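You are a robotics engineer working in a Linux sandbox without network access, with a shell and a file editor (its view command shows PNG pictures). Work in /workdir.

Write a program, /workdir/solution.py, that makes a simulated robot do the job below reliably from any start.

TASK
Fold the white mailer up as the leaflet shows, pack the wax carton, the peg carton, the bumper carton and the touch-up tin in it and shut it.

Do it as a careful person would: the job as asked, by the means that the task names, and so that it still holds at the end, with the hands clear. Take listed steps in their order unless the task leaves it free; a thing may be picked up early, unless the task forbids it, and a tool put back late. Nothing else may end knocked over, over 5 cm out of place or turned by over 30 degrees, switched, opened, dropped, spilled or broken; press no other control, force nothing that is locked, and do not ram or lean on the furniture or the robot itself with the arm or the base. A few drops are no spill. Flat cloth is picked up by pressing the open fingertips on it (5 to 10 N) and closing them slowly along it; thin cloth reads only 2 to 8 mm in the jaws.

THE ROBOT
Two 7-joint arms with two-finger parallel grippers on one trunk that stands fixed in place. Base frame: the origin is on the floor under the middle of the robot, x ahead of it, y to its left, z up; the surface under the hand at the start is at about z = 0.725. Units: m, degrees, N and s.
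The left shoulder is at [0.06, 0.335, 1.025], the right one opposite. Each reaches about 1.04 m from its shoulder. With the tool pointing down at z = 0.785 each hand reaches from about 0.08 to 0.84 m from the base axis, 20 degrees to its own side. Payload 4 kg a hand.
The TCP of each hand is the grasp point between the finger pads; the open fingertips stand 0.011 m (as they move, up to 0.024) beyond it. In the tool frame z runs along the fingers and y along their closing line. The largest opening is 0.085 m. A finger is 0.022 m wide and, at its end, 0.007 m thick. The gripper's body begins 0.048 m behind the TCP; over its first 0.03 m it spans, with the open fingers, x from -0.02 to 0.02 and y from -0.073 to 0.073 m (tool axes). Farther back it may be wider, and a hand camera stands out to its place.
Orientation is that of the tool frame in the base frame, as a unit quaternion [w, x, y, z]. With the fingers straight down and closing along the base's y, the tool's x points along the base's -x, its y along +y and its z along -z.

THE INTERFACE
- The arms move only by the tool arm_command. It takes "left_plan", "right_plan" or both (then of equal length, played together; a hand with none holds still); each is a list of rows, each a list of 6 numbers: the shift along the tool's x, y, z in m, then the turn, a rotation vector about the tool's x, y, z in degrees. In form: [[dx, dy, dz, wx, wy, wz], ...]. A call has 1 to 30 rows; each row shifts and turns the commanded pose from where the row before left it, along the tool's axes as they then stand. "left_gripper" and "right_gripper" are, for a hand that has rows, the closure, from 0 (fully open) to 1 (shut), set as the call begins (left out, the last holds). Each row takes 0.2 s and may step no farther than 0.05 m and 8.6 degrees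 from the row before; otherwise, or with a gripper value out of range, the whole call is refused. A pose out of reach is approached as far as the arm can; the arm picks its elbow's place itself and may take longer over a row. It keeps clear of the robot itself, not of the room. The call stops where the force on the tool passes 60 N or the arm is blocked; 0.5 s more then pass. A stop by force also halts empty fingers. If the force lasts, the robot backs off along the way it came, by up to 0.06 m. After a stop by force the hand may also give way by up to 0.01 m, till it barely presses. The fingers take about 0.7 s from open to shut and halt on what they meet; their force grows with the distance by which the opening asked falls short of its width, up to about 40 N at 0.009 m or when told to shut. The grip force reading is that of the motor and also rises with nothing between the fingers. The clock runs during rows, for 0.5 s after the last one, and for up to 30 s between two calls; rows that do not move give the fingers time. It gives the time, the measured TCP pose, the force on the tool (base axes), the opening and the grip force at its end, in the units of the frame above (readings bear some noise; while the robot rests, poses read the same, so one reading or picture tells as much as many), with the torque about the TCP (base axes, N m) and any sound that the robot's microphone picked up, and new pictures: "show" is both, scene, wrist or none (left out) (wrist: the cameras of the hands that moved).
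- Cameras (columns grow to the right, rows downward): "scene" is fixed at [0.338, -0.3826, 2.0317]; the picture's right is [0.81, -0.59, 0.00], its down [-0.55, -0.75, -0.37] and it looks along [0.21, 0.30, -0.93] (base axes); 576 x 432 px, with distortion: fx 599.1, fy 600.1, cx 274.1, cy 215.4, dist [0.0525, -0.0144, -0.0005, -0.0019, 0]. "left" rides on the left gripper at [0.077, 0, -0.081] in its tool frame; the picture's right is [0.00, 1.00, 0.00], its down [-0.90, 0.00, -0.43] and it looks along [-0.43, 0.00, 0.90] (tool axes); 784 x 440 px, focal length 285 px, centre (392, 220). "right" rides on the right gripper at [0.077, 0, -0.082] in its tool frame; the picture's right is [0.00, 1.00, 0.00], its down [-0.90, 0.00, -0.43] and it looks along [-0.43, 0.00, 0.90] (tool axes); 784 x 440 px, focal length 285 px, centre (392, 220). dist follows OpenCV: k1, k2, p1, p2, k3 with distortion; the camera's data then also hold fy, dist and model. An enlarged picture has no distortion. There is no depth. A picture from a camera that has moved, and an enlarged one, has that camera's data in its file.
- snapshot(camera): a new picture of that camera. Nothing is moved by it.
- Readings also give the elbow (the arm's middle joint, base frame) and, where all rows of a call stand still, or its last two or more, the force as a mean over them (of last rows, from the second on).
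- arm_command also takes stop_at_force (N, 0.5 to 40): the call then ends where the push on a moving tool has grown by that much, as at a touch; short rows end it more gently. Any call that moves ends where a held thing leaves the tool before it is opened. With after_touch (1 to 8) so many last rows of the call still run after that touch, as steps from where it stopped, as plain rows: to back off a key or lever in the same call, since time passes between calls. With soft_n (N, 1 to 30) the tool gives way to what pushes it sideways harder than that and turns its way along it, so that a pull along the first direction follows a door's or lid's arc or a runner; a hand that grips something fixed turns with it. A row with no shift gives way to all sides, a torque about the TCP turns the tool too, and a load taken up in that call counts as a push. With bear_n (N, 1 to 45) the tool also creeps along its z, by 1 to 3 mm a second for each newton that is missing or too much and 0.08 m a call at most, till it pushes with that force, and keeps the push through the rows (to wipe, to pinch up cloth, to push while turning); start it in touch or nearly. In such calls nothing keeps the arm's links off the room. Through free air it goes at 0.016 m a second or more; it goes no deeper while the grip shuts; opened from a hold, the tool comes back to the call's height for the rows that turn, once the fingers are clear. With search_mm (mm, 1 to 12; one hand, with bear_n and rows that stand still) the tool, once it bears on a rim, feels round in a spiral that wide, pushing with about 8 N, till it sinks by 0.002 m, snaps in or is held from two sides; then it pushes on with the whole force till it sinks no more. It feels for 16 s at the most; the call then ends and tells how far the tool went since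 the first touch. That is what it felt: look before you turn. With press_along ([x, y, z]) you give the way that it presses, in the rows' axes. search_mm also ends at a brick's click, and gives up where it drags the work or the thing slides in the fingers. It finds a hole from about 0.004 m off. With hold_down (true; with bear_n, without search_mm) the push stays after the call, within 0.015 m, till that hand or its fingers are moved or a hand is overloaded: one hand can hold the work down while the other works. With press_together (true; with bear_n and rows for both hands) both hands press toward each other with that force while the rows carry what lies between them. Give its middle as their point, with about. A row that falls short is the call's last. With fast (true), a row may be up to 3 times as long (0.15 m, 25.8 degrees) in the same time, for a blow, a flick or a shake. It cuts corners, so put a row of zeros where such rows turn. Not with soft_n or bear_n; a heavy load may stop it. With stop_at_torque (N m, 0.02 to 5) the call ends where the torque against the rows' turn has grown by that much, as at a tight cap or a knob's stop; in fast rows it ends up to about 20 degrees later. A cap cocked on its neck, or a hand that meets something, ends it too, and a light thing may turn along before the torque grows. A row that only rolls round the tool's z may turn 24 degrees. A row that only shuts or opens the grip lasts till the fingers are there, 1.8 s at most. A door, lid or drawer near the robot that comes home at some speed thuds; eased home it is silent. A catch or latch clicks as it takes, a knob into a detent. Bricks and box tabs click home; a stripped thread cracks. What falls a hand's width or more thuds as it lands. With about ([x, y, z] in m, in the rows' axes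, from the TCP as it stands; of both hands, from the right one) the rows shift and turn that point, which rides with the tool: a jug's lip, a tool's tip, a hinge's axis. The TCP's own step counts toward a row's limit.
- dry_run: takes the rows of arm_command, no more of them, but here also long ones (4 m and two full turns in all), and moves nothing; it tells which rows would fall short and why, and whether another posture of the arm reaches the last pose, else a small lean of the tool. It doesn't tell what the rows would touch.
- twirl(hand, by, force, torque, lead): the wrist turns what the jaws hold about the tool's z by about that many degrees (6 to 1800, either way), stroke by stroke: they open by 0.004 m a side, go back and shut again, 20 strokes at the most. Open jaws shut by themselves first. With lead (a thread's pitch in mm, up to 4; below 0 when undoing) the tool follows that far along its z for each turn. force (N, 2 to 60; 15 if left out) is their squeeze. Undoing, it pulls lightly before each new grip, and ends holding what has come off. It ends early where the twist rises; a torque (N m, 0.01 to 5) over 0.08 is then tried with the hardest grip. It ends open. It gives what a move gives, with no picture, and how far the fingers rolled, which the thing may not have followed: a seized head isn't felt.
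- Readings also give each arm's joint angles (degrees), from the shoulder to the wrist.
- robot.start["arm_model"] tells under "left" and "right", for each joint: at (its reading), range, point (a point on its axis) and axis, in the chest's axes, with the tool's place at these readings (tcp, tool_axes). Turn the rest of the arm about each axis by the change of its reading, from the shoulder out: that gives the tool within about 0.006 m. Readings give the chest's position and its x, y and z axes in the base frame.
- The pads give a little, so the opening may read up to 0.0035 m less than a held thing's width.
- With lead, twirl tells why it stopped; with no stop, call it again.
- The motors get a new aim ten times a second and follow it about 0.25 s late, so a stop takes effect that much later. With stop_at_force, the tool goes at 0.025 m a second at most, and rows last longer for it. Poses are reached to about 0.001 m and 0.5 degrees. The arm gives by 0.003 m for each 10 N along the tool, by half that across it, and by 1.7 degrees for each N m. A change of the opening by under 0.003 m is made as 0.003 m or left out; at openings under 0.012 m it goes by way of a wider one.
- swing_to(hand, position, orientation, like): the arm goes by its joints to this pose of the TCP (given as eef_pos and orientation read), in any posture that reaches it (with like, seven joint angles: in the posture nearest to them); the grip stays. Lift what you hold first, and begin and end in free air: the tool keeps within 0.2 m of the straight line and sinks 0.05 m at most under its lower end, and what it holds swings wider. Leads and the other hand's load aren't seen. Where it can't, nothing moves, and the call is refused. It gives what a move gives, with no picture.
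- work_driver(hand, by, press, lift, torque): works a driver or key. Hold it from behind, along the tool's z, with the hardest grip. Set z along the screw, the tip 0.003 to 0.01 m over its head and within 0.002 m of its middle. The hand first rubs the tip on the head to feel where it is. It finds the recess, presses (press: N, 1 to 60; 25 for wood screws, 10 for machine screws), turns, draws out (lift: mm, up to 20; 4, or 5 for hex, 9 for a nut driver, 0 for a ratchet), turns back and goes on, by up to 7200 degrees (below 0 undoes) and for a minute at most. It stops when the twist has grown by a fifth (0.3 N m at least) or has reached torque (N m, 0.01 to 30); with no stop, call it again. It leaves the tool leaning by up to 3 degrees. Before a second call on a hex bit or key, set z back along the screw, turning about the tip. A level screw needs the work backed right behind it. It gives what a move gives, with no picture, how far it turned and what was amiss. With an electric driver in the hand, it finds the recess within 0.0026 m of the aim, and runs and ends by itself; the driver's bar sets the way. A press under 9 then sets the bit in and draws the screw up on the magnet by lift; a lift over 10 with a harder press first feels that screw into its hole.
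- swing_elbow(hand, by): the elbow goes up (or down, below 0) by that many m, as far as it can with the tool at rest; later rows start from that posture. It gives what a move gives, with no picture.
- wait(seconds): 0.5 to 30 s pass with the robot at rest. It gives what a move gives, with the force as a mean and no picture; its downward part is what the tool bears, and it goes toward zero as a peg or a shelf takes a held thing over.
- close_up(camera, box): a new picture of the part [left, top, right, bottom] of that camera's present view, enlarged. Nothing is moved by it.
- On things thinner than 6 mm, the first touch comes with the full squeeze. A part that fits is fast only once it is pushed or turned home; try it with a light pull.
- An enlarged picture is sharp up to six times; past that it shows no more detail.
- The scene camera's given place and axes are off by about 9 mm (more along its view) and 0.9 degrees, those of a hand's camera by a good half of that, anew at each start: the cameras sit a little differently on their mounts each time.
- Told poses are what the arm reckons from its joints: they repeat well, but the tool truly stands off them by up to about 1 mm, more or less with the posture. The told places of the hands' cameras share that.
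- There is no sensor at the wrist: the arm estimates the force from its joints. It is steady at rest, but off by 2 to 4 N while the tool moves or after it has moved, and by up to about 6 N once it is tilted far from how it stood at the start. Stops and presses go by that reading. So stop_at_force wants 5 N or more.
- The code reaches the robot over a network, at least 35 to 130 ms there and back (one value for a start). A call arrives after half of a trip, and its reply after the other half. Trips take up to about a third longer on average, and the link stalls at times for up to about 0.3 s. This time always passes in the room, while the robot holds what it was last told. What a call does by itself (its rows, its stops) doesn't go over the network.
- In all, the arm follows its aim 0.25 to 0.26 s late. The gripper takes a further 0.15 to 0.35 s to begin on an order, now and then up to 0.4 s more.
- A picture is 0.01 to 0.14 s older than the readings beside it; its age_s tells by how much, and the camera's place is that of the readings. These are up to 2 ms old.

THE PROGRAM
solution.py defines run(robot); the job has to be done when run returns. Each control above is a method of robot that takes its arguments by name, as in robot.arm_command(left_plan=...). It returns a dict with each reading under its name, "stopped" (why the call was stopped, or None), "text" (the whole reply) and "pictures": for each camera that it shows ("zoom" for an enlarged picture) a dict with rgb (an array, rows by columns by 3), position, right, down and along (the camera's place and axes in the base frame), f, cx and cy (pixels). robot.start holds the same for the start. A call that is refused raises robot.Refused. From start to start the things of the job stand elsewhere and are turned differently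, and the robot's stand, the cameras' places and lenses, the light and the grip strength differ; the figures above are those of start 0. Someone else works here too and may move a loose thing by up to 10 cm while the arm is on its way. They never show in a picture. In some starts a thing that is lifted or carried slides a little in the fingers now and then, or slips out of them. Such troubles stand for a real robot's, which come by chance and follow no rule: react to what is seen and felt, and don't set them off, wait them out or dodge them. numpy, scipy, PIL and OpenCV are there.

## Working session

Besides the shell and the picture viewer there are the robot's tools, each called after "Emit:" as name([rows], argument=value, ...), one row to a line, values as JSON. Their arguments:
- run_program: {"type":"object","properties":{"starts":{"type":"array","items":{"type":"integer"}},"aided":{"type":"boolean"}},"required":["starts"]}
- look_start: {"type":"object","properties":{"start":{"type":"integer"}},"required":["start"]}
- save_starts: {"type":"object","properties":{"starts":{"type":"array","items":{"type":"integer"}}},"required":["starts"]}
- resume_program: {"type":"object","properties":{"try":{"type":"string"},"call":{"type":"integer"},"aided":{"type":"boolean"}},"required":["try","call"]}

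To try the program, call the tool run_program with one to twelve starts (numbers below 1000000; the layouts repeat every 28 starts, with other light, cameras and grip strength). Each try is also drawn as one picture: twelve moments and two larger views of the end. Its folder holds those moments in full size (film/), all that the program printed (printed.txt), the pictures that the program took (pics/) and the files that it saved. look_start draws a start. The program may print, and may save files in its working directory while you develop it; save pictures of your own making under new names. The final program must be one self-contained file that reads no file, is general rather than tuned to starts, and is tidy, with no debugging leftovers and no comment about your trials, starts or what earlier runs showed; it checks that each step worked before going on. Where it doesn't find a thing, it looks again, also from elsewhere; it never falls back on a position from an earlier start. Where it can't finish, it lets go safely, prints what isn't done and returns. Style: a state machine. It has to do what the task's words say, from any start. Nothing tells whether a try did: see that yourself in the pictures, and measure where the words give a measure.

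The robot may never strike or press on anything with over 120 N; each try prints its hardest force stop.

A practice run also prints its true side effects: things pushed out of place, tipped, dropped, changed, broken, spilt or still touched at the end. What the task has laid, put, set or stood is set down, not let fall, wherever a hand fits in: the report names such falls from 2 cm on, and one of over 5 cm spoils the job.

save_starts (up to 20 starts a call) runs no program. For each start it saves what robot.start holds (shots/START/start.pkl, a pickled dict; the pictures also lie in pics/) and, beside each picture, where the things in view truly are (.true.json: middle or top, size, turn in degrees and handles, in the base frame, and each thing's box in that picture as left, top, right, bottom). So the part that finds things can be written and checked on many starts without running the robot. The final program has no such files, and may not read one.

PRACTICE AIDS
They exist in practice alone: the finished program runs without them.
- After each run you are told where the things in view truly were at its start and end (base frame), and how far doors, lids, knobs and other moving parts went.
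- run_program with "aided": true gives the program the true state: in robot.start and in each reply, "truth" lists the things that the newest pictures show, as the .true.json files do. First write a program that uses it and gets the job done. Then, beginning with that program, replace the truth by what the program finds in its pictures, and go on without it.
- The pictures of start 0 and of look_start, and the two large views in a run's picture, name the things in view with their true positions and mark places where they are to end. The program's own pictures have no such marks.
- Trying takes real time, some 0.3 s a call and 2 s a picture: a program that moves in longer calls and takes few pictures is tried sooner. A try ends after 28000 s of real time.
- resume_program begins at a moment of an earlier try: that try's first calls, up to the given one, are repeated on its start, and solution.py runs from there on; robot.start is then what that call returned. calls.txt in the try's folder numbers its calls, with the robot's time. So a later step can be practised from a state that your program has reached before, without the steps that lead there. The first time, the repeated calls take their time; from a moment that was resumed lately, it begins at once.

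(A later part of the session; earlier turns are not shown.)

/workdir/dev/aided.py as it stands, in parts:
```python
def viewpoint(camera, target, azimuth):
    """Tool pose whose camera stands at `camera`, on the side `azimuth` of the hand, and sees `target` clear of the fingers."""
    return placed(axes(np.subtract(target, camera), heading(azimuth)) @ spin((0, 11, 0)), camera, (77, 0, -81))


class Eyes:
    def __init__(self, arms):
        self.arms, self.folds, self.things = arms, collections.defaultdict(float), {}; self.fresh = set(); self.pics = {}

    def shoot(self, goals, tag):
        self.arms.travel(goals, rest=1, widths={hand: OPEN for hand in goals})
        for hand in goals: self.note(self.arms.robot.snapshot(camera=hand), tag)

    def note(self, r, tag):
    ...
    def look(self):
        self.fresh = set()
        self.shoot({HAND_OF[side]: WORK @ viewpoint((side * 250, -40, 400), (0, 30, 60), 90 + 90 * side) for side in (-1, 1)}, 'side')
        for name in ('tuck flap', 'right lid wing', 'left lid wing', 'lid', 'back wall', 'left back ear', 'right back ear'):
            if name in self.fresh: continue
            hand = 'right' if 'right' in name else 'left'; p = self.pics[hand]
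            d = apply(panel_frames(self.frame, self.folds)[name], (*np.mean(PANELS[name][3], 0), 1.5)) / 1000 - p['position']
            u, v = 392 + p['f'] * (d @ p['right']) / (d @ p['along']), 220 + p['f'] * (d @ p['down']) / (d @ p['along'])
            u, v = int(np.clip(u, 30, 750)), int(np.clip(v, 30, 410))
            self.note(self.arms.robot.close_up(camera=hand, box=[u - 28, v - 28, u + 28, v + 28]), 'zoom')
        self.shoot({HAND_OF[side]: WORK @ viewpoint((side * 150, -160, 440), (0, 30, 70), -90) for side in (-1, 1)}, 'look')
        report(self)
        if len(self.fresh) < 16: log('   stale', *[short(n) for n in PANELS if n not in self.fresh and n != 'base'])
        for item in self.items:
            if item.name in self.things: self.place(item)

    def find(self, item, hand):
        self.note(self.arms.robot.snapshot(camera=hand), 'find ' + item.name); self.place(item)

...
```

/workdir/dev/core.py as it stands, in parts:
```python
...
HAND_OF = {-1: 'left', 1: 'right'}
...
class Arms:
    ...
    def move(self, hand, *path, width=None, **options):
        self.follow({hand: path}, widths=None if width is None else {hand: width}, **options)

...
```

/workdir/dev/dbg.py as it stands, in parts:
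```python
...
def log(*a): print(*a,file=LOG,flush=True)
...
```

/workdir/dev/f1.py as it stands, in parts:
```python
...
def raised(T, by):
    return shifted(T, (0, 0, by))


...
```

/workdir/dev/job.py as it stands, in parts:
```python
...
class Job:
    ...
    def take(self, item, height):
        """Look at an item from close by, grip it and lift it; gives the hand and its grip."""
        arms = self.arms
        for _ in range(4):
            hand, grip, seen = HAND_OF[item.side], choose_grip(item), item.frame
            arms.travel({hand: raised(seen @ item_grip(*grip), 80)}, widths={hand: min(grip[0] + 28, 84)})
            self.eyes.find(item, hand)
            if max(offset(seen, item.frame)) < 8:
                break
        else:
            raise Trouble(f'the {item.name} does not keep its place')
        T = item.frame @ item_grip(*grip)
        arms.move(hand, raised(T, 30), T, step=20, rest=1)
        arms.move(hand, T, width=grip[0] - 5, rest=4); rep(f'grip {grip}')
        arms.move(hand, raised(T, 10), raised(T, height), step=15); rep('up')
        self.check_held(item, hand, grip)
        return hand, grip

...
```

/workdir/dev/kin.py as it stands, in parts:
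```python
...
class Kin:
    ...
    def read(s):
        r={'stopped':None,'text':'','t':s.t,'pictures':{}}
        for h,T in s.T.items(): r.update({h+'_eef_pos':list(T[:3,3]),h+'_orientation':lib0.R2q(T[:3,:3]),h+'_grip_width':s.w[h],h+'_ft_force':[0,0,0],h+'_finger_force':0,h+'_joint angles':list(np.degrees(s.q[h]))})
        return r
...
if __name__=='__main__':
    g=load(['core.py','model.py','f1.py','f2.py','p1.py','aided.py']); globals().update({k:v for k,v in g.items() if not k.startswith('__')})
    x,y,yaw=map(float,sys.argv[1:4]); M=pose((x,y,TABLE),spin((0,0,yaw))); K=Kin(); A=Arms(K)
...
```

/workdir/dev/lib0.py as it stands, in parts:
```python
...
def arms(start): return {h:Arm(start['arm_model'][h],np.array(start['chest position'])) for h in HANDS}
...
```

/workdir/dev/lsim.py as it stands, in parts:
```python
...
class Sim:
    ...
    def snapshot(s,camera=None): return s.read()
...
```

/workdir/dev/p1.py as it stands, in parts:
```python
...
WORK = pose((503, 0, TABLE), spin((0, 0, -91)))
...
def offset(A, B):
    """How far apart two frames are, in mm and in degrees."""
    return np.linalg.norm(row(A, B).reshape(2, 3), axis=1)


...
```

View /tmp/a.png

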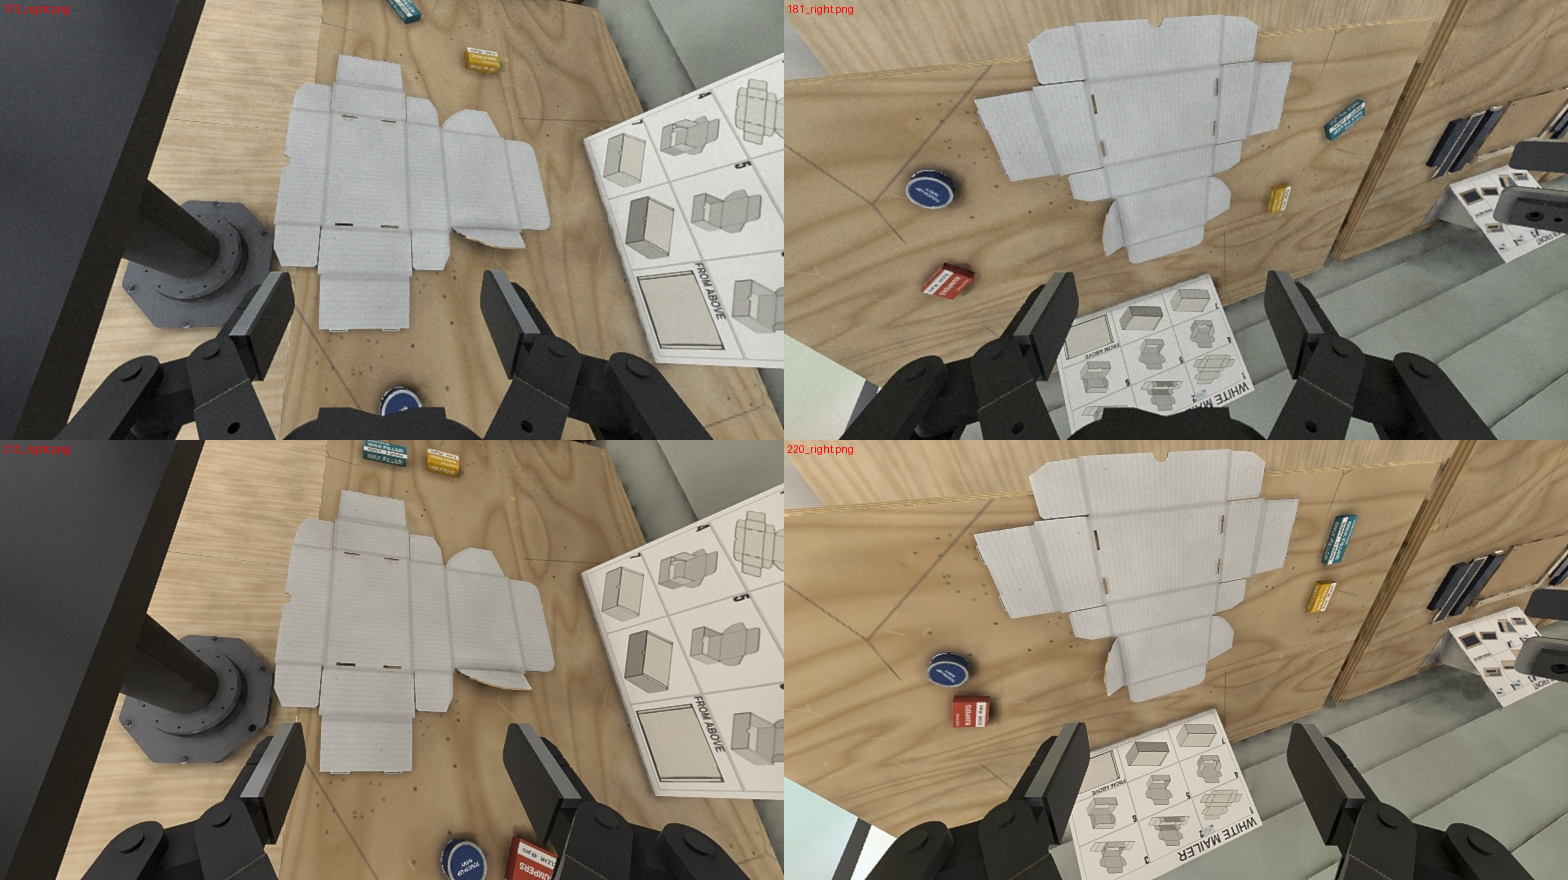

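```bash
cd /workdir/dev; python3 - <<'EOF'
def sub(f,a,b,n=1):
    s=open(f).read(); assert a in s,(f,a); open(f,'w').write(s.replace(a,b) if n==0 else s.replace(a,b,n))
s=open('aided.py').read(); a=s.index("        for name in ('tuck flap'"); b=s.index("        self.shoot({HAND_OF[side]: WORK @ viewpoint((side * 150")
open('aided.py','w').write(s[:a]+s[b:])
sub('aided.py',"        self.fresh = set()\n        self.shoot","        self.fresh = set(); self.note(self.arms.robot.snapshot(camera='scene'), 'after')\n        self.shoot")
sub('job.py',"""        arms.move(hand, raised(T, 30), T, step=20, rest=1)
""","""        arms.move(hand, raised(T, 35), step=20, rest=1)
        self.eyes.find(item, hand); log('   low', offset(seen, item.frame))
        arms.move(hand, T, step=5, rest=1, stop_at_force=8)
""")
EOF
./mk.sh core.py dbg.py model.py f1.py f2.py p1.py aided.py job.py
```

```text
built
```

Emit:
run_program(starts=[31,33,47], aided=true)

```text
start 31: the program ran to its end; ended at 184 s after 115 calls; force stops 1, the hardest at 61 N; side effects: none; picture: runs/045_start31/film.png
truly, at the start (base frame, m): white mailer middle [0.614, -0.044, 0.726], turned -81.0 degrees; wax carton middle [0.604, 0.351, 0.733], turned -59.0 degrees; white mailer inside top [0.617, -0.044, 0.728], turned -81.0 degrees; peg carton middle [0.747, 0.235, 0.735], turned 112.0 degrees; bumper carton middle [0.722, -0.409, 0.734], turned -55.0 degrees; touch-up tin middle [0.545, -0.345, 0.737], turned -153.0 degrees; white mailer right front ear middle [0.537, -0.193, 0.726], turned to -0.0 degrees (shut 90.0, open 0.0); white mailer left inner wall middle [0.579, 0.17, 0.726], turned to 0.0 degrees (shut 90.0, open 0.0); white mailer left wall top middle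 [0.585, 0.133, 0.726], turned to 0.0 degrees (shut 90.0, open 0.0); white mailer left front ear middle [0.494, 0.073, 0.726], turned to -0.0 degrees (shut 90.0, open 0.0); white mailer right wall top middle [0.643, -0.222, 0.726], turned to 0.0 degrees (shut 90.0, open 0.0); white mailer right inner wall middle [0.648, -0.258, 0.726], turned to 0.0 degrees (shut 90.0, open 0.0); white mailer left outer wall middle [0.591, 0.096, 0.726], turned to 0.0 degrees (shut 90.0, open 0.0); white mailer right outer wall middle [0.636, -0.185, 0.726], turned to 0.0 degrees (shut 90.0, open 0.0); white mailer front wall middle [0.515, -0.06, 0.726], turned to 0.0 degrees (shut 90.0, open 0.0); white mailer left back ear middle [0.69, 0.105, 0.726], turned to 0.0 degrees (shut 90.0, open 0.0)
truly, at the end (base frame, m): white mailer middle [0.505, 0.008, 0.727], turned -92.0 degrees; wax carton middle [0.601, 0.369, 0.733], turned -180.0 degrees; white mailer inside top [0.509, 0.008, 0.728], turned -92.0 degrees; peg carton middle [0.749, 0.289, 0.735], turned -180.0 degrees; bumper carton middle [0.722, -0.409, 0.734], turned -55.0 degrees; touch-up tin middle [0.545, -0.345, 0.737], turned -153.0 degrees; white mailer tuck flap middle [0.652, 0.004, 0.938], turned to 0.0 degrees (shut 90.0, open 0.0); white mailer right lid wing middle [0.598, -0.115, 0.858], turned to 26.1 degrees (shut 90.0, open 0.0); white mailer left lid wing middle [0.615, 0.128, 0.853], turned to 0.1 degrees (shut 90.0, open 0.0); white mailer lid middle [0.611, 0.005, 0.852], turned to -15.8 degrees (shut 90.0, open 0.0); white mailer right back ear middle [0.587, -0.126, 0.756], turned to -28.4 degrees (shut 90.0, open 0.0); white mailer left front ear middle [0.41, 0.146, 0.727], turned to 0.1 degrees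 (shut 90.0, open 0.0); white mailer right front ear middle [0.402, -0.124, 0.727], turned to 0.0 degrees (shut 90.0, open 0.0); white mailer left back ear middle [0.595, 0.137, 0.756], turned to -28.4 degrees (shut 90.0, open 0.0); white mailer right outer wall middle [0.501, -0.134, 0.727], turned to 0.1 degrees (shut 90.0, open 0.0); white mailer left outer wall middle [0.509, 0.151, 0.727], turned to 0.1 degrees (shut 90.0, open 0.0)
truly, parts that move: white mailer right front ear turns from 90 (shut) to 0 (open) degrees: -0 at the start, -0 to -0 on the way, 0 at the end; white mailer left inner wall turns from 90 (shut) to 0 (open) degrees: 0 at the start, 0 to 0.1 on the way, 0 at the end; white mailer left wall top turns from 90 (shut) to 0 (open) degrees: 0 at the start, -0.1 to 0 on the way, -0.1 at the end; white mailer left front ear turns from 90 (shut) to 0 (open) degrees: -0 at the start, -0 to 0.1 on the way, 0.1 at the end; white mailer right wall top turns from 90 (shut) to 0 (open) degrees: 0 at the start, -0.1 to 0 on the way, -0.1 at the end; white mailer right inner wall turns from 90 (shut) to 0 (open) degrees: 0 at the start, -0.1 to 0.1 on the way, -0.1 at the end; white mailer left outer wall turns from 90 (shut) to 0 (open) degrees: 0 at the start, 0 to 1 on the way, 0.1 at the end; white mailer right outer wall turns from 90 (shut) to 0 (open) degrees: 0 at the start, 0 to 0.8 on the way, 0.1 at the end
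not done: raise the back wall

start 33: the program ran to its end; ended at 460 s after 256 calls; force stops 0; side effects: none; picture: runs/045_start33/film.png
truly, at the start (base frame, m): white mailer middle [0.554, 0.044, 0.726], turned -121.0 degrees; wax carton middle [0.478, 0.37, 0.733], turned 64.0 degrees; white mailer inside top [0.558, 0.042, 0.728], turned -121.0 degrees; peg carton middle [0.76, 0.302, 0.735], turned 134.0 degrees; bumper carton middle [0.624, -0.257, 0.734], turned 109.0 degrees; touch-up tin middle [0.654, -0.401, 0.737], turned -160.0 degrees; white mailer right inner wall middle [0.444, -0.142, 0.726], turned to 0.0 degrees (shut 90.0, open 0.0); white mailer right wall top middle [0.463, -0.111, 0.726], turned to 0.0 degrees (shut 90.0, open 0.0); white mailer right back ear middle [0.571, -0.122, 0.726], turned to 0.0 degrees (shut 90.0, open 0.0); white mailer left front ear middle [0.537, 0.211, 0.726], turned to -0.0 degrees (shut 90.0, open 0.0); white mailer right outer wall middle [0.482, -0.078, 0.726], turned to 0.0 degrees (shut 90.0, open 0.0); white mailer right lid wing middle [0.664, -0.163, 0.726], turned to 0.0 degrees (shut 90.0, open 0.0); white mailer front wall middle [0.468, 0.095, 0.726], turned to 0.0 degrees (shut 90.0, open 0.0); white mailer left outer wall middle [0.627, 0.167, 0.726], turned to 0.0 degrees (shut 90.0, open 0.0); white mailer left wall top middle [0.646, 0.199, 0.726], turned to 0.0 degrees (shut 90.0, open 0.0); white mailer left inner wall middle [0.664, 0.231, 0.726], turned to 0.0 degrees (shut 90.0, open 0.0)
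truly, at the end (base frame, m): white mailer middle [0.492, -0.027, 0.726], turned -89.0 degrees; wax carton middle [0.478, 0.37, 0.733], turned 64.0 degrees; white mailer inside top [0.496, -0.027, 0.728], turned -89.0 degrees; peg carton middle [0.76, 0.302, 0.735], turned 134.0 degrees; bumper carton middle [0.706, -0.3, 0.734], turned -180.0 degrees; touch-up tin middle [0.654, -0.401, 0.737], turned -160.0 degrees; white mailer left inner wall middle [0.49, 0.105, 0.812], turned to 60.0 degrees (shut 90.0, open 0.0); white mailer right lid wing middle [0.61, -0.146, 0.851], turned to 23.8 degrees (shut 90.0, open 0.0); white mailer left lid wing middle [0.616, 0.097, 0.845], turned to 0.1 degrees (shut 90.0, open 0.0); white mailer tuck flap middle [0.672, -0.025, 0.922], turned to 0.0 degrees (shut 90.0, open 0.0); white mailer right inner wall middle [0.494, -0.219, 0.794], turned to 1.2 degrees (shut 90.0, open 0.0); white mailer lid middle [0.616, -0.025, 0.844], turned to -18.4 degrees (shut 90.0, open 0.0); white mailer right front ear middle [0.451, -0.135, 0.763], turned to 83.7 degrees (shut 90.0, open 0.0); white mailer left front ear middle [0.449, 0.083, 0.763], turned to 80.6 degrees (shut 90.0, open 0.0); white mailer right wall top middle [0.494, -0.191, 0.771], turned to 1.1 degrees (shut 90.0, open 0.0); white mailer left back ear middle [0.538, 0.084, 0.767], turned to 80.2 degrees (shut 90.0, open 0.0)
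truly, parts that move: white mailer right inner wall turns from 90 (shut) to 0 (open) degrees: 0 at the start, 0 to 7.6 on the way, 1.2 at the end; white mailer right wall top turns from 90 (shut) to 0 (open) degrees: 0 at the start, -0.1 to 8.4 on the way, 1.1 at the end; white mailer right back ear turns from 90 (shut) to 0 (open) degrees: 0 at the start, -73 to 156.9 on the way, 80.2 at the end; white mailer left front ear turns from 90 (shut) to 0 (open) degrees: -0 at the start, -77.3 to 156.8 on the way, 80.6 at the end; white mailer right outer wall turns from 90 (shut) to 0 (open) degrees: 0 at the start, -0.3 to 87.6 on the way, 38.1 at the end; white mailer right lid wing turns from 90 (shut) to 0 (open) degrees: 0 at the start, 0 to 55 on the way, 23.8 at the end; white mailer front wall turns from 90 (shut) to 0 (open) degrees: 0 at the start, 0 to 161.1 on the way, 81.8 at the end; white mailer left outer wall turns from 90 (shut) to 0 (open) degrees: 0 at the start, -1.4 to 93.1 on the way, 51.1 at the end
not done: roll the left side in

start 47: the program ran to its end; ended at 466 s after 258 calls; force stops 0; side effects: none; picture: runs/045_start47/film.png
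truly, at the start (base frame, m): white mailer middle [0.571, -0.002, 0.726], turned -98.0 degrees; wax carton middle [0.772, 0.29, 0.733], turned -150.0 degrees; white mailer inside top [0.575, -0.003, 0.728], turned -98.0 degrees; peg carton middle [0.577, 0.382, 0.735], turned -46.0 degrees; bumper carton middle [0.733, -0.36, 0.734], turned 154.0 degrees; touch-up tin middle [0.618, -0.316, 0.737], turned 24.0 degrees; white mailer right inner wall middle [0.542, -0.217, 0.726], turned to 0.0 degrees (shut 90.0, open 0.0); white mailer right wall top middle [0.547, -0.181, 0.726], turned to 0.0 degrees (shut 90.0, open 0.0); white mailer right outer wall middle [0.552, -0.144, 0.726], turned to 0.0 degrees (shut 90.0, open 0.0); white mailer right front ear middle [0.454, -0.123, 0.726], turned to -0.0 degrees (shut 90.0, open 0.0); white mailer right back ear middle [0.651, -0.149, 0.726], turned to 0.0 degrees (shut 90.0, open 0.0); white mailer left front ear middle [0.491, 0.145, 0.726], turned to -0.0 degrees (shut 90.0, open 0.0); white mailer left inner wall middle [0.6, 0.212, 0.726], turned to 0.0 degrees (shut 90.0, open 0.0); white mailer left wall top middle [0.595, 0.176, 0.726], turned to 0.0 degrees (shut 90.0, open 0.0); white mailer left outer wall middle [0.59, 0.139, 0.726], turned to 0.0 degrees (shut 90.0, open 0.0); white mailer right lid wing middle [0.753, -0.151, 0.726], turned to 0.0 degrees (shut 90.0, open 0.0)
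truly, at the end (base frame, m): white mailer middle [0.448, 0.019, 0.779], turned -83.0 degrees; wax carton middle [0.772, 0.29, 0.733], turned -150.0 degrees; peg carton middle [0.577, 0.382, 0.735], turned -46.0 degrees; bumper carton middle [0.733, -0.36, 0.734], turned 154.0 degrees; touch-up tin middle [0.601, -0.34, 0.737], turned 0.0 degrees; white mailer left front ear middle [0.437, 0.128, 0.834], turned to 81.1 degrees (shut 90.0, open 0.0); white mailer front wall middle [0.431, 0.017, 0.855], turned to 82.1 degrees (shut 90.0, open 0.0); white mailer right front ear middle [0.465, -0.089, 0.834], turned to 80.8 degrees (shut 90.0, open 0.0); white mailer left inner wall middle [0.491, 0.148, 0.825], turned to 72.0 degrees (shut 90.0, open 0.0); white mailer left wall top middle [0.473, 0.175, 0.813], turned to 28.0 degrees (shut 90.0, open 0.0); white mailer right inner wall middle [0.519, -0.173, 0.815], turned to 1.0 degrees (shut 90.0, open 0.0); white mailer left outer wall middle [0.452, 0.15, 0.795], turned to 51.4 degrees (shut 90.0, open 0.0); white mailer right wall top middle [0.499, -0.145, 0.802], turned to 1.0 degrees (shut 90.0, open 0.0); white mailer right outer wall middle [0.48, -0.115, 0.79], turned to 32.4 degrees (shut 90.0, open 0.0); white mailer left back ear middle [0.498, 0.137, 0.763], turned to 79.4 degrees (shut 90.0, open 0.0); white mailer right back ear middle [0.526, -0.082, 0.763], turned to 80.7 degrees (shut 90.0, open 0.0)
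truly, parts that move: white mailer right inner wall turns from 90 (shut) to 0 (open) degrees: 0 at the start, 0 to 7.8 on the way, 1 at the end; white mailer right wall top turns from 90 (shut) to 0 (open) degrees: 0 at the start, -0.1 to 8.6 on the way, 1 at the end; white mailer right outer wall turns from 90 (shut) to 0 (open) degrees: 0 at the start, -0.4 to 87.2 on the way, 32.4 at the end; white mailer right front ear turns from 90 (shut) to 0 (open) degrees: -0 at the start, -76.5 to 157.5 on the way, 80.8 at the end; white mailer right back ear turns from 90 (shut) to 0 (open) degrees: 0 at the start, -76.3 to 157.8 on the way, 80.7 at the end; white mailer left front ear turns from 90 (shut) to 0 (open) degrees: -0 at the start, -76.5 to 156 on the way, 81.1 at the end; white mailer left inner wall turns from 90 (shut) to 0 (open) degrees: 0 at the start, 0 to 127.2 on the way, 72 at the end; white mailer left wall top turns from 90 (shut) to 0 (open) degrees: 0 at the start, -0.1 to 55.3 on the way, 28 at the end
not done: roll the left side in
```

```bash
cd /workdir/runs; for d in 045_*; do echo $d; grep -v -E "^  +[0-9]|moved|MISS|stale" $d/log.txt | cut -c1-130 | tr '\n' ';' | sed 's/;==/\n==/g'; echo; done
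```

```text
045_start31
== survey 1;19 LOOK 614.0 -44.0 -81.0 
== park wax carton 1;   low [0. 0.]
== park peg carton 1;   low [0. 0.]
== slide the blank 1;91 LOOK 518.0 -7.0 -89.0 
== slide the blank 2;108 LOOK 506.0 -1.0 -91.0 
== lift wing 1;139 LOOK 506.0 -1.0 -91.0 RLW=42
== raise the back wall 1;STOP stopped in row 1 (left hand): the force on the tool passed its limit at 61 N (th;!! TROUBLE stopped in row 1 (left hand): the force on the tool passed its limit at 61 N (the readings are from after the stop); th
== trouble 1;184 LOOK 505.0 8.0 -92.0 LBE=-28 RBE=-28 L=-16 RLW=26
== raise the back wall 2;
045_start33
== survey 1;19 LOOK 554.0 44.0 -121.0 
== park bumper carton 1;   low [0. 0.]
== slide the blank 1;59 LOOK 510.0 8.0 -95.0 
== slide the blank 2;78 LOOK 504.0 2.0 -92.0 
== lift wing 1;109 LOOK 504.0 2.0 -91.0 RLW=43
== raise the back wall 1;154 LOOK 502.0 2.0 -92.0 RBE=-34 RLW=24 LBE=-34 FW=1 L=-16 BW=82
== raise the front wall 1;STOP stopped in row 3 (left hand): the held thing left the tool; the commanded pose i;200 LOOK 504.0 3.0 -93.0 LFE=-38 FW=86 RFE=-38
== fold the right ears 1;241 LOOK 504.0 3.0 -93.0 LOW=-1 RBE=80 FW=82 RFE=84
== fold the left ears 1;285 LOOK 503.0 3.0 -93.0 LOW=0 LFE=80 LBE=80 L=-17
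== lift the right side 1;318 LOOK 503.0 3.0 -93.0 ROW=40 RWT=1 BW=65 RIW=1
== lift the left side 1;350 LOOK 503.0 3.0 -93.0 LOW=40 LWT=1 LIW=1 FW=80;372 LOOK 502.0 2.0 -93.0 LOW=38 LFE=82 FW=87
== roll the left side in 1;STOP stopped in row 4 (left hand): the held thing left the tool; the commanded pose i;STOP stopped in row 3 (left hand): the held thing left the tool; the commanded pose i;460 LOOK 492.0 -27.0 -89.0 LOW=51 LWT=18 LFE=81 LIW=60 ROW=38 FW=82 L=-18
== roll the left side in 2;
045_start47
== survey 1;20 LOOK 571.0 -2.0 -98.0 
== park touch-up tin 1;   low [0. 0.]
== slide the blank 1;62 LOOK 514.0 0.0 -92.0 
== slide the blank 2;80 LOOK 505.0 0.0 -92.0 
== lift wing 1;114 LOOK 505.0 0.0 -92.0 RLW=42
== raise the back wall 1;160 LOOK 504.0 1.0 -91.0 RBE=-36 LBE=-36 RLW=24 FW=1 BW=82 L=-18
== raise the front wall 1;STOP stopped in row 3 (left hand): the held thing left the tool; the commanded pose i;206 LOOK 506.0 1.0 -93.0 LFE=-38 RFE=-38 FW=86
== fold the right ears 1;247 LOOK 506.0 1.0 -93.0 RBE=81 RFE=81 FW=82
== fold the left ears 1;289 LOOK 506.0 1.0 -93.0 LBE=79 LFE=80 FW=81
== lift the right side 1;323 LOOK 505.0 2.0 -93.0 ROW=40 RWT=1 RIW=1 BW=67
== lift the left side 1;356 LOOK 505.0 1.0 -93.0 LWT=1 LOW=40 LIW=1 FW=80;379 LOOK 504.0 1.0 -92.0 LOW=38 LFE=82 RFE=82 FW=87 L=-19
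== roll the left side in 1;STOP stopped in row 4 (left hand): the held thing left the tool; the commanded pose i;STOP stopped in row 8 (left hand): the held thing left the tool; the commanded pose i;STOP stopped in row 1 (left hand): the held thing left the tool; the commanded pose i;466 LOOK 448.0 19.0 -83.0 LWT=28 LOW=51 LIW=72 ROW=32 RFE=81 FW=82
== roll the left side in 2;
```

```bash
cd /workdir/runs; sed -n '/raise the back wall 1/,$p' 045_start31/log.txt | cut -c1-140 | head -14; sed -n '/raise the back wall 1/,/raise the front/p' 045_start33/log.txt | cut -c1-140; for s in 33 47; do sed -n '/lift the left side 1/,$p' 045_start$s/log.txt | cut -c1-140 | tail -n +7; done; grep -h reach 045_*/trace.txt | cut -c1-260
```

```text
== raise the back wall 1
  148 held | l:w0.0/16 d[-4,-6,-21] F[-1,2,34] r:w50.4 
  152 shut | l:w0.0/16 d[-4,-6,-21] F[-1,2,34] r:w3.2/21 
  155 80 | l:w0.0/16 d[-4,-6,-21] F[-2,1,34] r:w3.6/21 d[-2,-2,-4] F[1,6,4] 
  157 100 | l:w0.0/16 d[-4,-6,-21] F[-2,2,34] r:w4.7/23 d[-2,-3,-10] F[3,5,17] 
  158 120 | l:w0.0/16 d[-4,-6,-21] F[-2,2,34] r:w3.2/21 d[-2,1,-11] F[7,-1,20] 
  160 140 | l:w0.0/16 d[-4,-6,-21] F[-2,2,34] r:w3.2/21 d[-2,3,-11] F[9,-2,20] 
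  162 163 | l:w0.0/16 d[-4,-6,-21] F[-2,2,34] r:w3.6/21 d[0,2,-13] F[3,-2,20] 
  165 100 | l:w0.0/16 d[-4,-5,-22] F[-3,0,37] r:w3.2/21 
  166 straight | l:w0.0/16 d[-4,-5,-22] F[-3,0,40] r:w3.2/21 
STOP stopped in row 1 (left hand): the force on the tool passed its limit at 61 N (th
!! TROUBLE stopped in row 1 (left hand): the force on the tool passed its limit at 61 N (the readings are from after the stop); the commande
== trouble 1
   moved white mailer [0.505, 0.008, 0.727] -92.0
== raise the back wall 1
  118 held | l:w0.0/15 d[-5,-7,-21] F[-2,1,38] r:w49.9 
  122 shut | l:w0.0/15 d[-5,-7,-21] F[-2,1,38] r:w2.9/20 F[4,-4,-1] 
  126 80 | l:w0.0/15 d[-5,-6,-21] F[-2,1,37] r:w3.5/20 d[0,-2,-4] 
  127 100 | l:w0.0/15 d[-5,-6,-21] F[-2,1,37] r:w4.8/21 d[0,-2,-10] F[3,0,16] 
  129 120 | l:w0.0/15 d[-5,-6,-21] F[-2,1,37] r:w3.3/20 d[1,3,-11] F[7,-6,16] 
  130 140 | l:w0.0/15 d[-5,-6,-21] F[-2,1,37] r:w3.3/20 d[1,4,-12] F[7,-8,17] 
  132 163 | l:w0.0/14 d[-5,-6,-21] F[-2,1,37] r:w3.3/20 d[1,3,-11] F[5,-8,17] 
  135 100 | l:w0.0/15 d[-5,-6,-22] F[-2,-1,40] r:w3.3/20 F[7,-4,-6] 
  137 straight | l:w0.0/15 d[-4,-6,-22] F[-2,-1,40] r:w3.3/20 F[4,-5,-7] 
154 LOOK 502.0 2.0 -92.0 RBE=-34 RLW=24 LBE=-34 FW=1 L=-16 BW=82
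== raise the front wall 1
350 LOOK 503.0 3.0 -93.0 LOW=40 LWT=1 LIW=1 FW=80
  356 ear | r:w2.9/20 
  358 swung | r:w2.9/19 d[0,1,-6] F[0,-4,13] 
  364 left | r:w42.0 
372 LOOK 502.0 2.0 -93.0 LOW=38 LFE=82 FW=87
== roll the left side in 1
  380 held | l:w31.9 r:w0.0/15 d[5,-8,-22] F[1,0,37] 
  385 90 | l:w31.9 r:w0.0/15 d[5,-8,-22] F[1,0,37] 
  389 200 | l:w34.8/7 d[1,-2,-19] F[-10,-4,38] r:w0.0/15 d[5,-8,-22] F[1,1,36] 
STOP stopped in row 4 (left hand): the held thing left the tool; the commanded pose i
  402 72 | l:w71.5 r:w0.0/15 d[4,-7,-22] F[3,-2,40] 
  406 120 | l:w67.5/12 d[-11,1,-13] F[9,-1,22] r:w0.0/15 d[4,-7,-22] F[3,-1,39] 
  415 ear | l:w66.4/10 d[-5,-1,-8] F[4,0,16] r:w3.5/21 d[6,2,0] F[-6,-2,1] 
  418 swung | l:w65.1/7 d[-5,-1,-7] F[4,0,14] r:w3.3/20 d[6,-12,-18] F[-3,10,27] 
  420 130 | l:w65.6/18 d[-3,-1,-7] F[0,-1,14] r:w3.3/20 d[5,-7,-12] F[-3,7,18] 
  422 140 | l:w66.4/15 d[-3,-1,-11] F[2,-2,20] r:w3.3/20 d[5,-7,-11] F[-4,6,16] 
  424 150 | l:w70.4/4 d[-3,-1,-3] F[3,1,6] r:w3.3/20 d[5,-6,-10] F[-4,6,15] 
  425 160 | l:w68.0/6 d[-2,-1,-4] F[2,-1,8] r:w3.3/20 d[5,-6,-10] F[-4,5,15] 
  426 170 | l:w67.5/4 d[-3,-1,-4] F[4,1,8] r:w3.3/20 d[5,-5,-9] F[-4,5,15] 
STOP stopped in row 3 (left hand): the held thing left the tool; the commanded pose i
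  429 180 | l:w68.0/4 d[-4,-1,-2] F[6,1,6] r:w3.3/20 d[4,-4,-9] F[-5,3,13] 
  431 leant | l:w67.5 d[-3,-3,-2] F[3,5,5] r:w3.3/20 d[4,-3,-8] F[-5,3,12] 
  432 palm 12 | l:w71.3/5 d[-2,-3,-7] F[0,3,15] r:w3.3/20 d[4,-3,-8] F[-5,3,11] 
  433 palm 4 | l:w71.9/5 d[-3,-3,-12] F[2,1,26] r:w3.3/20 d[4,-3,-8] F[-5,3,10] 
  434 palm -4 | l:w71.9/5 d[-4,-3,-19] F[0,-1,40] r:w3.3/20 d[4,-2,-7] F[-5,3,9] 
  436 palm -12 | l:w71.9/5 d[-5,-2,-27] F[-2,-3,54] r:w3.3/20 d[4,-2,-7] F[-5,3,8] 
  441 left | l:w69.3/4 d[-6,-2,-26] F[-1,-3,53] r:w42.0 
  451 left | l:w42.5 r:w42.0 
   moved white mailer [0.492, -0.027, 0.726] -89.0
460 LOOK 492.0 -27.0 -89.0 LOW=51 LWT=18 LFE=81 LIW=60 ROW=38 FW=82 L=-18
   stale BW
== roll the left side in 2
356 LOOK 505.0 1.0 -93.0 LWT=1 LOW=40 LIW=1 FW=80
  363 ear | r:w2.7/26 
  365 swung | r:w2.7/27 d[0,0,-6] F[2,-5,12] 
  371 left | r:w42.2 
379 LOOK 504.0 1.0 -92.0 LOW=38 LFE=82 RFE=82 FW=87 L=-19
== roll the left side in 1
  387 held | l:w32.3 r:w0.0/22 d[4,-7,-21] F[2,-2,37] 
  392 90 | l:w32.3 r:w0.0/22 d[4,-7,-21] F[2,-2,37] 
  396 200 | l:w33.1/7 d[0,-1,-18] F[-7,-6,35] r:w0.0/22 d[4,-7,-21] F[2,-1,36] 
STOP stopped in row 4 (left hand): the held thing left the tool; the commanded pose i
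  408 72 | l:w71.8 r:w0.0/22 d[4,-6,-21] F[4,-3,40] 
  412 120 | l:w65.0/11 d[-9,0,-13] F[8,-2,21] r:w0.0/22 d[4,-6,-21] F[3,-3,40] 
  422 ear | l:w62.7/7 d[-3,-2,-8] F[5,0,12] r:w3.4/27 d[7,3,0] 
STOP stopped in row 8 (left hand): the held thing left the tool; the commanded pose i
STOP stopped in row 1 (left hand): the held thing left the tool; the commanded pose i
  428 swung | l:w61.9/4 d[-2,-2,-3] F[5,1,8] r:w3.0/27 d[6,-11,-19] F[-3,9,25] 
  431 130 | l:w56.6/24 d[0,-1,-5] F[-2,-2,14] r:w3.0/27 d[5,-5,-13] F[-2,3,17] 
  432 140 | l:w55.5/26 d[0,-1,-10] F[-2,-6,26] r:w3.0/27 d[5,-5,-12] F[-3,3,16] 
  433 150 | l:w58.1/26 d[-2,-1,-15] F[-1,-4,31] r:w3.0/27 d[5,-4,-11] F[-3,3,15] 
  435 160 | l:w65.4/21 d[-5,-2,-10] F[7,-2,22] r:w3.0/27 d[5,-4,-11] F[-3,2,14] 
  436 170 | l:w65.4/21 d[-9,-1,-11] F[11,0,20] r:w3.0/27 d[5,-4,-10] F[-3,2,13] 
  437 180 | l:w63.5/18 d[-13,-1,-10] F[17,-1,19] r:w3.0/27 d[5,-3,-10] F[-3,2,13] 
  440 leant | l:w58.1/17 d[-10,-4,-9] F[14,3,18] r:w3.0/28 d[7,-2,-8] F[-6,0,11] 
  441 palm 12 | l:w55.9/18 d[-8,-4,-15] F[9,-1,29] r:w3.0/28 d[7,-1,-8] F[-6,0,9] 
  442 palm 4 | l:w58.1/20 d[-7,-5,-18] F[5,2,33] r:w3.0/27 d[7,-1,-7] F[-6,0,8] 
  444 palm -4 | l:w61.9/18 d[-5,-7,-19] F[3,4,40] r:w3.4/27 d[7,-1,-7] F[-6,0,7] 
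  445 palm -12 | l:w63.1/15 d[-4,-7,-26] F[2,4,51] r:w3.4/27 d[7,0,-6] F[-6,0,6] 
  451 left | l:w17.1/21 d[5,-7,-25] F[-16,-1,54] r:w42.2 
  458 left | l:w42.6 r:w42.2 
   moved white mailer [0.459, 0.035, 0.782] -88.0
   moved white mailer [0.448, 0.019, 0.779] -83.0
466 LOOK 448.0 19.0 -83.0 LWT=28 LOW=51 LIW=72 ROW=32 RFE=81 FW=82
   stale BW L TF LLW RLW
== roll the left side in 2
```

```bash
cd /workdir/runs; for d in 030 031 032 033; do echo $d $(wc -l < ${d}_start15/log.txt) $(head -1 ${d}_start15/calls.txt) $(tail -1 ${d}_start15/calls.txt); done; cut -c1-170 031_start15/log.txt | head -50; tail -8 045_start31/trace.txt | cut -c1-330
```

```text
030 4 1 0.1 s snapshot 123 206.0 s arm_command
031 49 1 0.1 s snapshot 245 352.9 s close_up
032 42 1 0.1 s snapshot 246 358.0 s close_up
033 47 1 0.1 s snapshot 253 358.5 s close_up
189 edge | 516 -76 0 -94 0 RIW=2 FW=84 BW=76 RWT=2 LFE=82 LBE=79 ROW=3 RFE=82 RBE=80 fw=84 bw=76  | lag r[-4, 1, 0] Fl[0, 2, 33] Fr[6, 4, 2]
195 90 | 516 -76 0 -94 0 RIW=6 RWT=6 ROW=87 RBE=89 RFE=89 RLW=19 lid=53  | lag r[0, 2, 0] Fl[0, 2, 33]
197 rest | 516 -76 0 -94 0 RIW=1 RWT=1 RFE=82 RBE=80  | lag Fl[0, 2, 34]
214 edge | 515 -76 0 -94 0 LIW=2 LWT=2 ROW=40 LOW=4  | lag l[4, 0, 0] Fl[-5, 2, 3] Fr[0, 4, 36]
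221 90 | 515 -76 0 -94 0 LIW=6 LWT=6 LOW=88 LBE=89 LFE=89  | lag Fr[0, 3, 36]
223 rest | 515 -76 0 -94 0 LIW=1 LWT=1 LFE=82 LBE=79  | lag Fr[0, 3, 37]
226 M | 515 -76 0 -94 0 L=-22  | lag l[-2, 1, 1]
234 grip 3.0 | 514 -76 1 -94 0 RFE=90  | lag l[-2, 1, 1]
235 down | 514 -76 1 -94 0 FW=92 fw=92  | lag l[-2, 1, 1] r[1, -1, -7] Fr[2, 3, 16]
240 left | 514 -75 0 -94 0 RFE=88  | lag l[-2, 1, 1]
245 grip 3.0 | 515 -76 0 -94 0 RBE=90  | lag l[-2, 1, 1] r[1, 2, 1]
247 down | 515 -76 1 -94 0 BW=82 bw=82 lid=59  | lag l[-2, 1, 1] r[1, 1, -10] Fr[3, -6, 19]
251 left | 516 -74 0 -95 0 RBE=81  | lag l[-2, 1, 1]
251 M | 516 -74 0 -95 0   | lag l[-2, 1, 1]
258 held | 516 -74 0 -95 0 LFE=88  | lag Fr[0, 5, 41]
264 90 | 516 -74 0 -95 0 LIW=4 LWT=4 BW=79 LBE=89 bw=78  | lag Fr[0, 5, 41]
266 150 | 516 -74 0 -95 0 LIW=14 LWT=49 LOW=90 LBE=94 LFE=90  | lag Fr[0, 5, 41]
268 200 | 516 -74 0 -95 0 LIW=56 LWT=58 LBE=95 BW=80 bw=80  | lag Fr[0, 5, 41]
271 rest | 516 -74 0 -95 0 RFE=87 FW=91 LIW=27 LWT=30 LOW=49  | lag l[-1, 2, 1] Fr[0, 4, 42]
278 72 | 516 -74 0 -95 0 LWT=41 LIW=34 LOW=88 LBE=90 BW=77 fw=91 bw=77  | lag Fr[0, 5, 41]
280 100 | 516 -74 0 -95 0 LWT=55 LIW=45 LOW=90 LBE=95  | lag Fr[0, 4, 41]
STOP stopped in row 2 (left hand): the held thing left the tool; the commanded pose i
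286 130 w40.0 | 516 -74 0 -95 0 LWT=45 LIW=82 LBE=93 BW=78 bw=78  | lag l[0, -1, -2] Fl[-1, -2, 6] Fr[3, 0, 46]
289 150 w30.3 | 516 -74 0 -95 0 LWT=39 LIW=104 LBE=89  | lag l[0, -1, -4] Fl[-2, 1, 8] Fr[3, 0, 46]
291 170 w23.3 | 516 -74 0 -95 0 LWT=41 LIW=114 BW=80 bw=80  | lag l[-3, -1, -7] Fl[3, -1, 15] Fr[3, 0, 46]
293 180 w17.0 | 516 -74 0 -95 0 LWT=48 LIW=117 BW=81 bw=81  | lag l[-3, -1, -6] Fl[3, 1, 12] Fr[3, 0, 46]
295 shut w9.2 | 516 -74 0 -95 0 LWT=56 LIW=123 BW=82 bw=82  | lag l[0, -1, -3] Fl[-2, 0, 8] Fr[3, 0, 46]
297 down w9.2 | 516 -74 0 -95 0 LWT=58 LIW=121  | lag l[0, -1, -11] Fl[-5, -5, 21] Fr[3, 1, 45]
298 down w9.2 | 516 -74 0 -95 0 LWT=60 LIW=120  | lag Fl[-7, -7, 35] Fr[3, 1, 45]
299 down w9.2 | 516 -74 0 -95 0 LWT=61 LIW=119  | lag Fl[-10, -10, 45] Fr[3, 1, 45]
302 M | 516 -74 0 -95 0 LWT=62 LIW=118 lid=61  | lag Fl[-11, -9, 44]
309 90 | 516 -74 0 -95 0 LWT=65 LIW=115 RIW=4 RWT=4 ROW=86 RBE=89  | lag Fl[-10, -9, 43]
311 150 | 516 -74 0 -95 0 LWT=66 LIW=114 RIW=13 RWT=50 ROW=90 RBE=90 RFE=90  | lag Fl[-10, -9, 43]
313 200 | 516 -74 0 -95 0 LWT=67 LIW=113 RIW=36 RWT=78 bw=84  | lag Fl[-10, -9, 43]
315 rest | 516 -74 0 -95 0 LWT=68 LIW=112 RIW=15 RWT=38 BW=84  | lag r[0, 0, 2] Fl[-10, -9, 43]
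323 72 | 516 -74 0 -95 0 LWT=72 LIW=108 RWT=53 RIW=19  | lag Fl[-9, -8, 41]
324 100 | 516 -74 0 -95 0 RWT=71 LWT=73 LIW=107 RIW=26  | lag Fl[-9, -8, 41]
328 130 w39.2 | 517 -75 0 -95 0 RWT=89 LWT=76 LIW=105 RIW=37 bw=85  | lag Fl[-8, -7, 40]
STOP stopped in row 2 (right hand): the held thing left the tool; the commanded pose 
332 150 w27.8 | 517 -75 1 -95 0 RWT=94 LWT=77 LIW=103 RIW=54  | lag Fl[-7, -4, 38]
336 170 w19.6 | 517 -75 0 -95 0 RWT=97 LIW=102 RIW=65  | lag r[1, 0, -4] Fl[-7, -4, 37]
337 180 w18.9 | 517 -75 0 -95 0 RWT=94 LWT=79 RIW=70 ROW=89 bw=86  | lag r[3, 0, -4] Fl[-7, -4, 38] Fr[-2, 4, 5]
338 shut w18.1 | 517 -75 0 -95 0 RWT=90 LIW=101 RIW=75  | lag r[2, 0, -4] Fl[-7, -5, 37] Fr[-1, 4, 6]
   heard click, click
340 down w17.8 | 517 -75 0 -95 0 RWT=88 LWT=80 RIW=78  | lag r[2, 0, -12] Fl[-6, -4, 36] Fr[2, -1, 22]
341 down w17.8 | 517 -75 0 -95 0   | lag Fl[-6, -3, 36] Fr[5, -4, 38]
342 down w17.8 | 517 -75 0 -95 0 RWT=87 RIW=79  | lag Fl[-6, -3, 35] Fr[8, -8, 54]
347 left | 517 -75 1 -95 0 RIW=46 RWT=56 BW=87 bw=87 lid=64  | lag Fl[-6, -5, 36]
353 left | 517 -75 0 -95 0 LWT=78 RBE=85  | lag
103 168.3 arm_c r[-52,82,-67,104,-18,24,94] right joints allow a turn about the tool's z of: [310.0, -160.0]
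104 169.4 arm_c r[-52,82,-67,104,-18,23,94] right joints allow a turn about the tool's z of: [310.0, -160.0] stops so far: 1, the hardest at 61 N stopped in row 1 (left hand): the force on the tool passed its limit at 61 N (the readings are from after the stop); the commanded pose is now the measured one
105 170.4 arm_c l[30,44,-18,123,113,27,30] left joints allow a turn about the tool's z of: [210.0, -230.0] stops so far: 1, the hardest at 61 N
106 171.5 arm_c l[30,44,-18,123,112,26,31] r[-52,82,-67,104,-18,23,94] left joints allow a turn about the tool's z of: [210.0, -230.0] right joints allow a turn about the tool's z of: [310.0, -160.0] stops so far: 1, the hardest at 61 N
107 173.9 arm_c l[30,44,-18,123,112,26,31] r[-52,82,-67,104,-18,23,94] left joints allow a turn about the tool's z of: [210.0, -230.0] right joints allow a turn about the tool's z of: [310.0, -160.0] stops so far: 1, the hardest at 61 N
108 176.7 arm_c l[17,17,-35,116,46,36,97] r[-59,77,-68,105,-17,31,92] left joints allow a turn about the tool's z of: [100.0, -360.0] right joints allow a turn about the tool's z of: [310.0, -160.0] stops so far: 1, the hardest at 61 N
110 180.7 arm_c l[-56,34,-55,102,-24,56,117] r[-66,45,-77,105,-4,49,96] left joints allow a turn about the tool's z of: [140.0, -320.0] right joints allow a turn about the tool's z of: [310.0, -150.0] stops so far: 1, the hardest at 61 N
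113 184.2 arm_c l[-53,11,-79,98,-4,58,155] r[-53,25,-99,99,22,60,129] left joints allow a turn about the tool's z of: [90.0, -340.0] right joints allow a turn about the tool's z of: [340.0, -90.0] stops so far: 1, the hardest at 61 N
```

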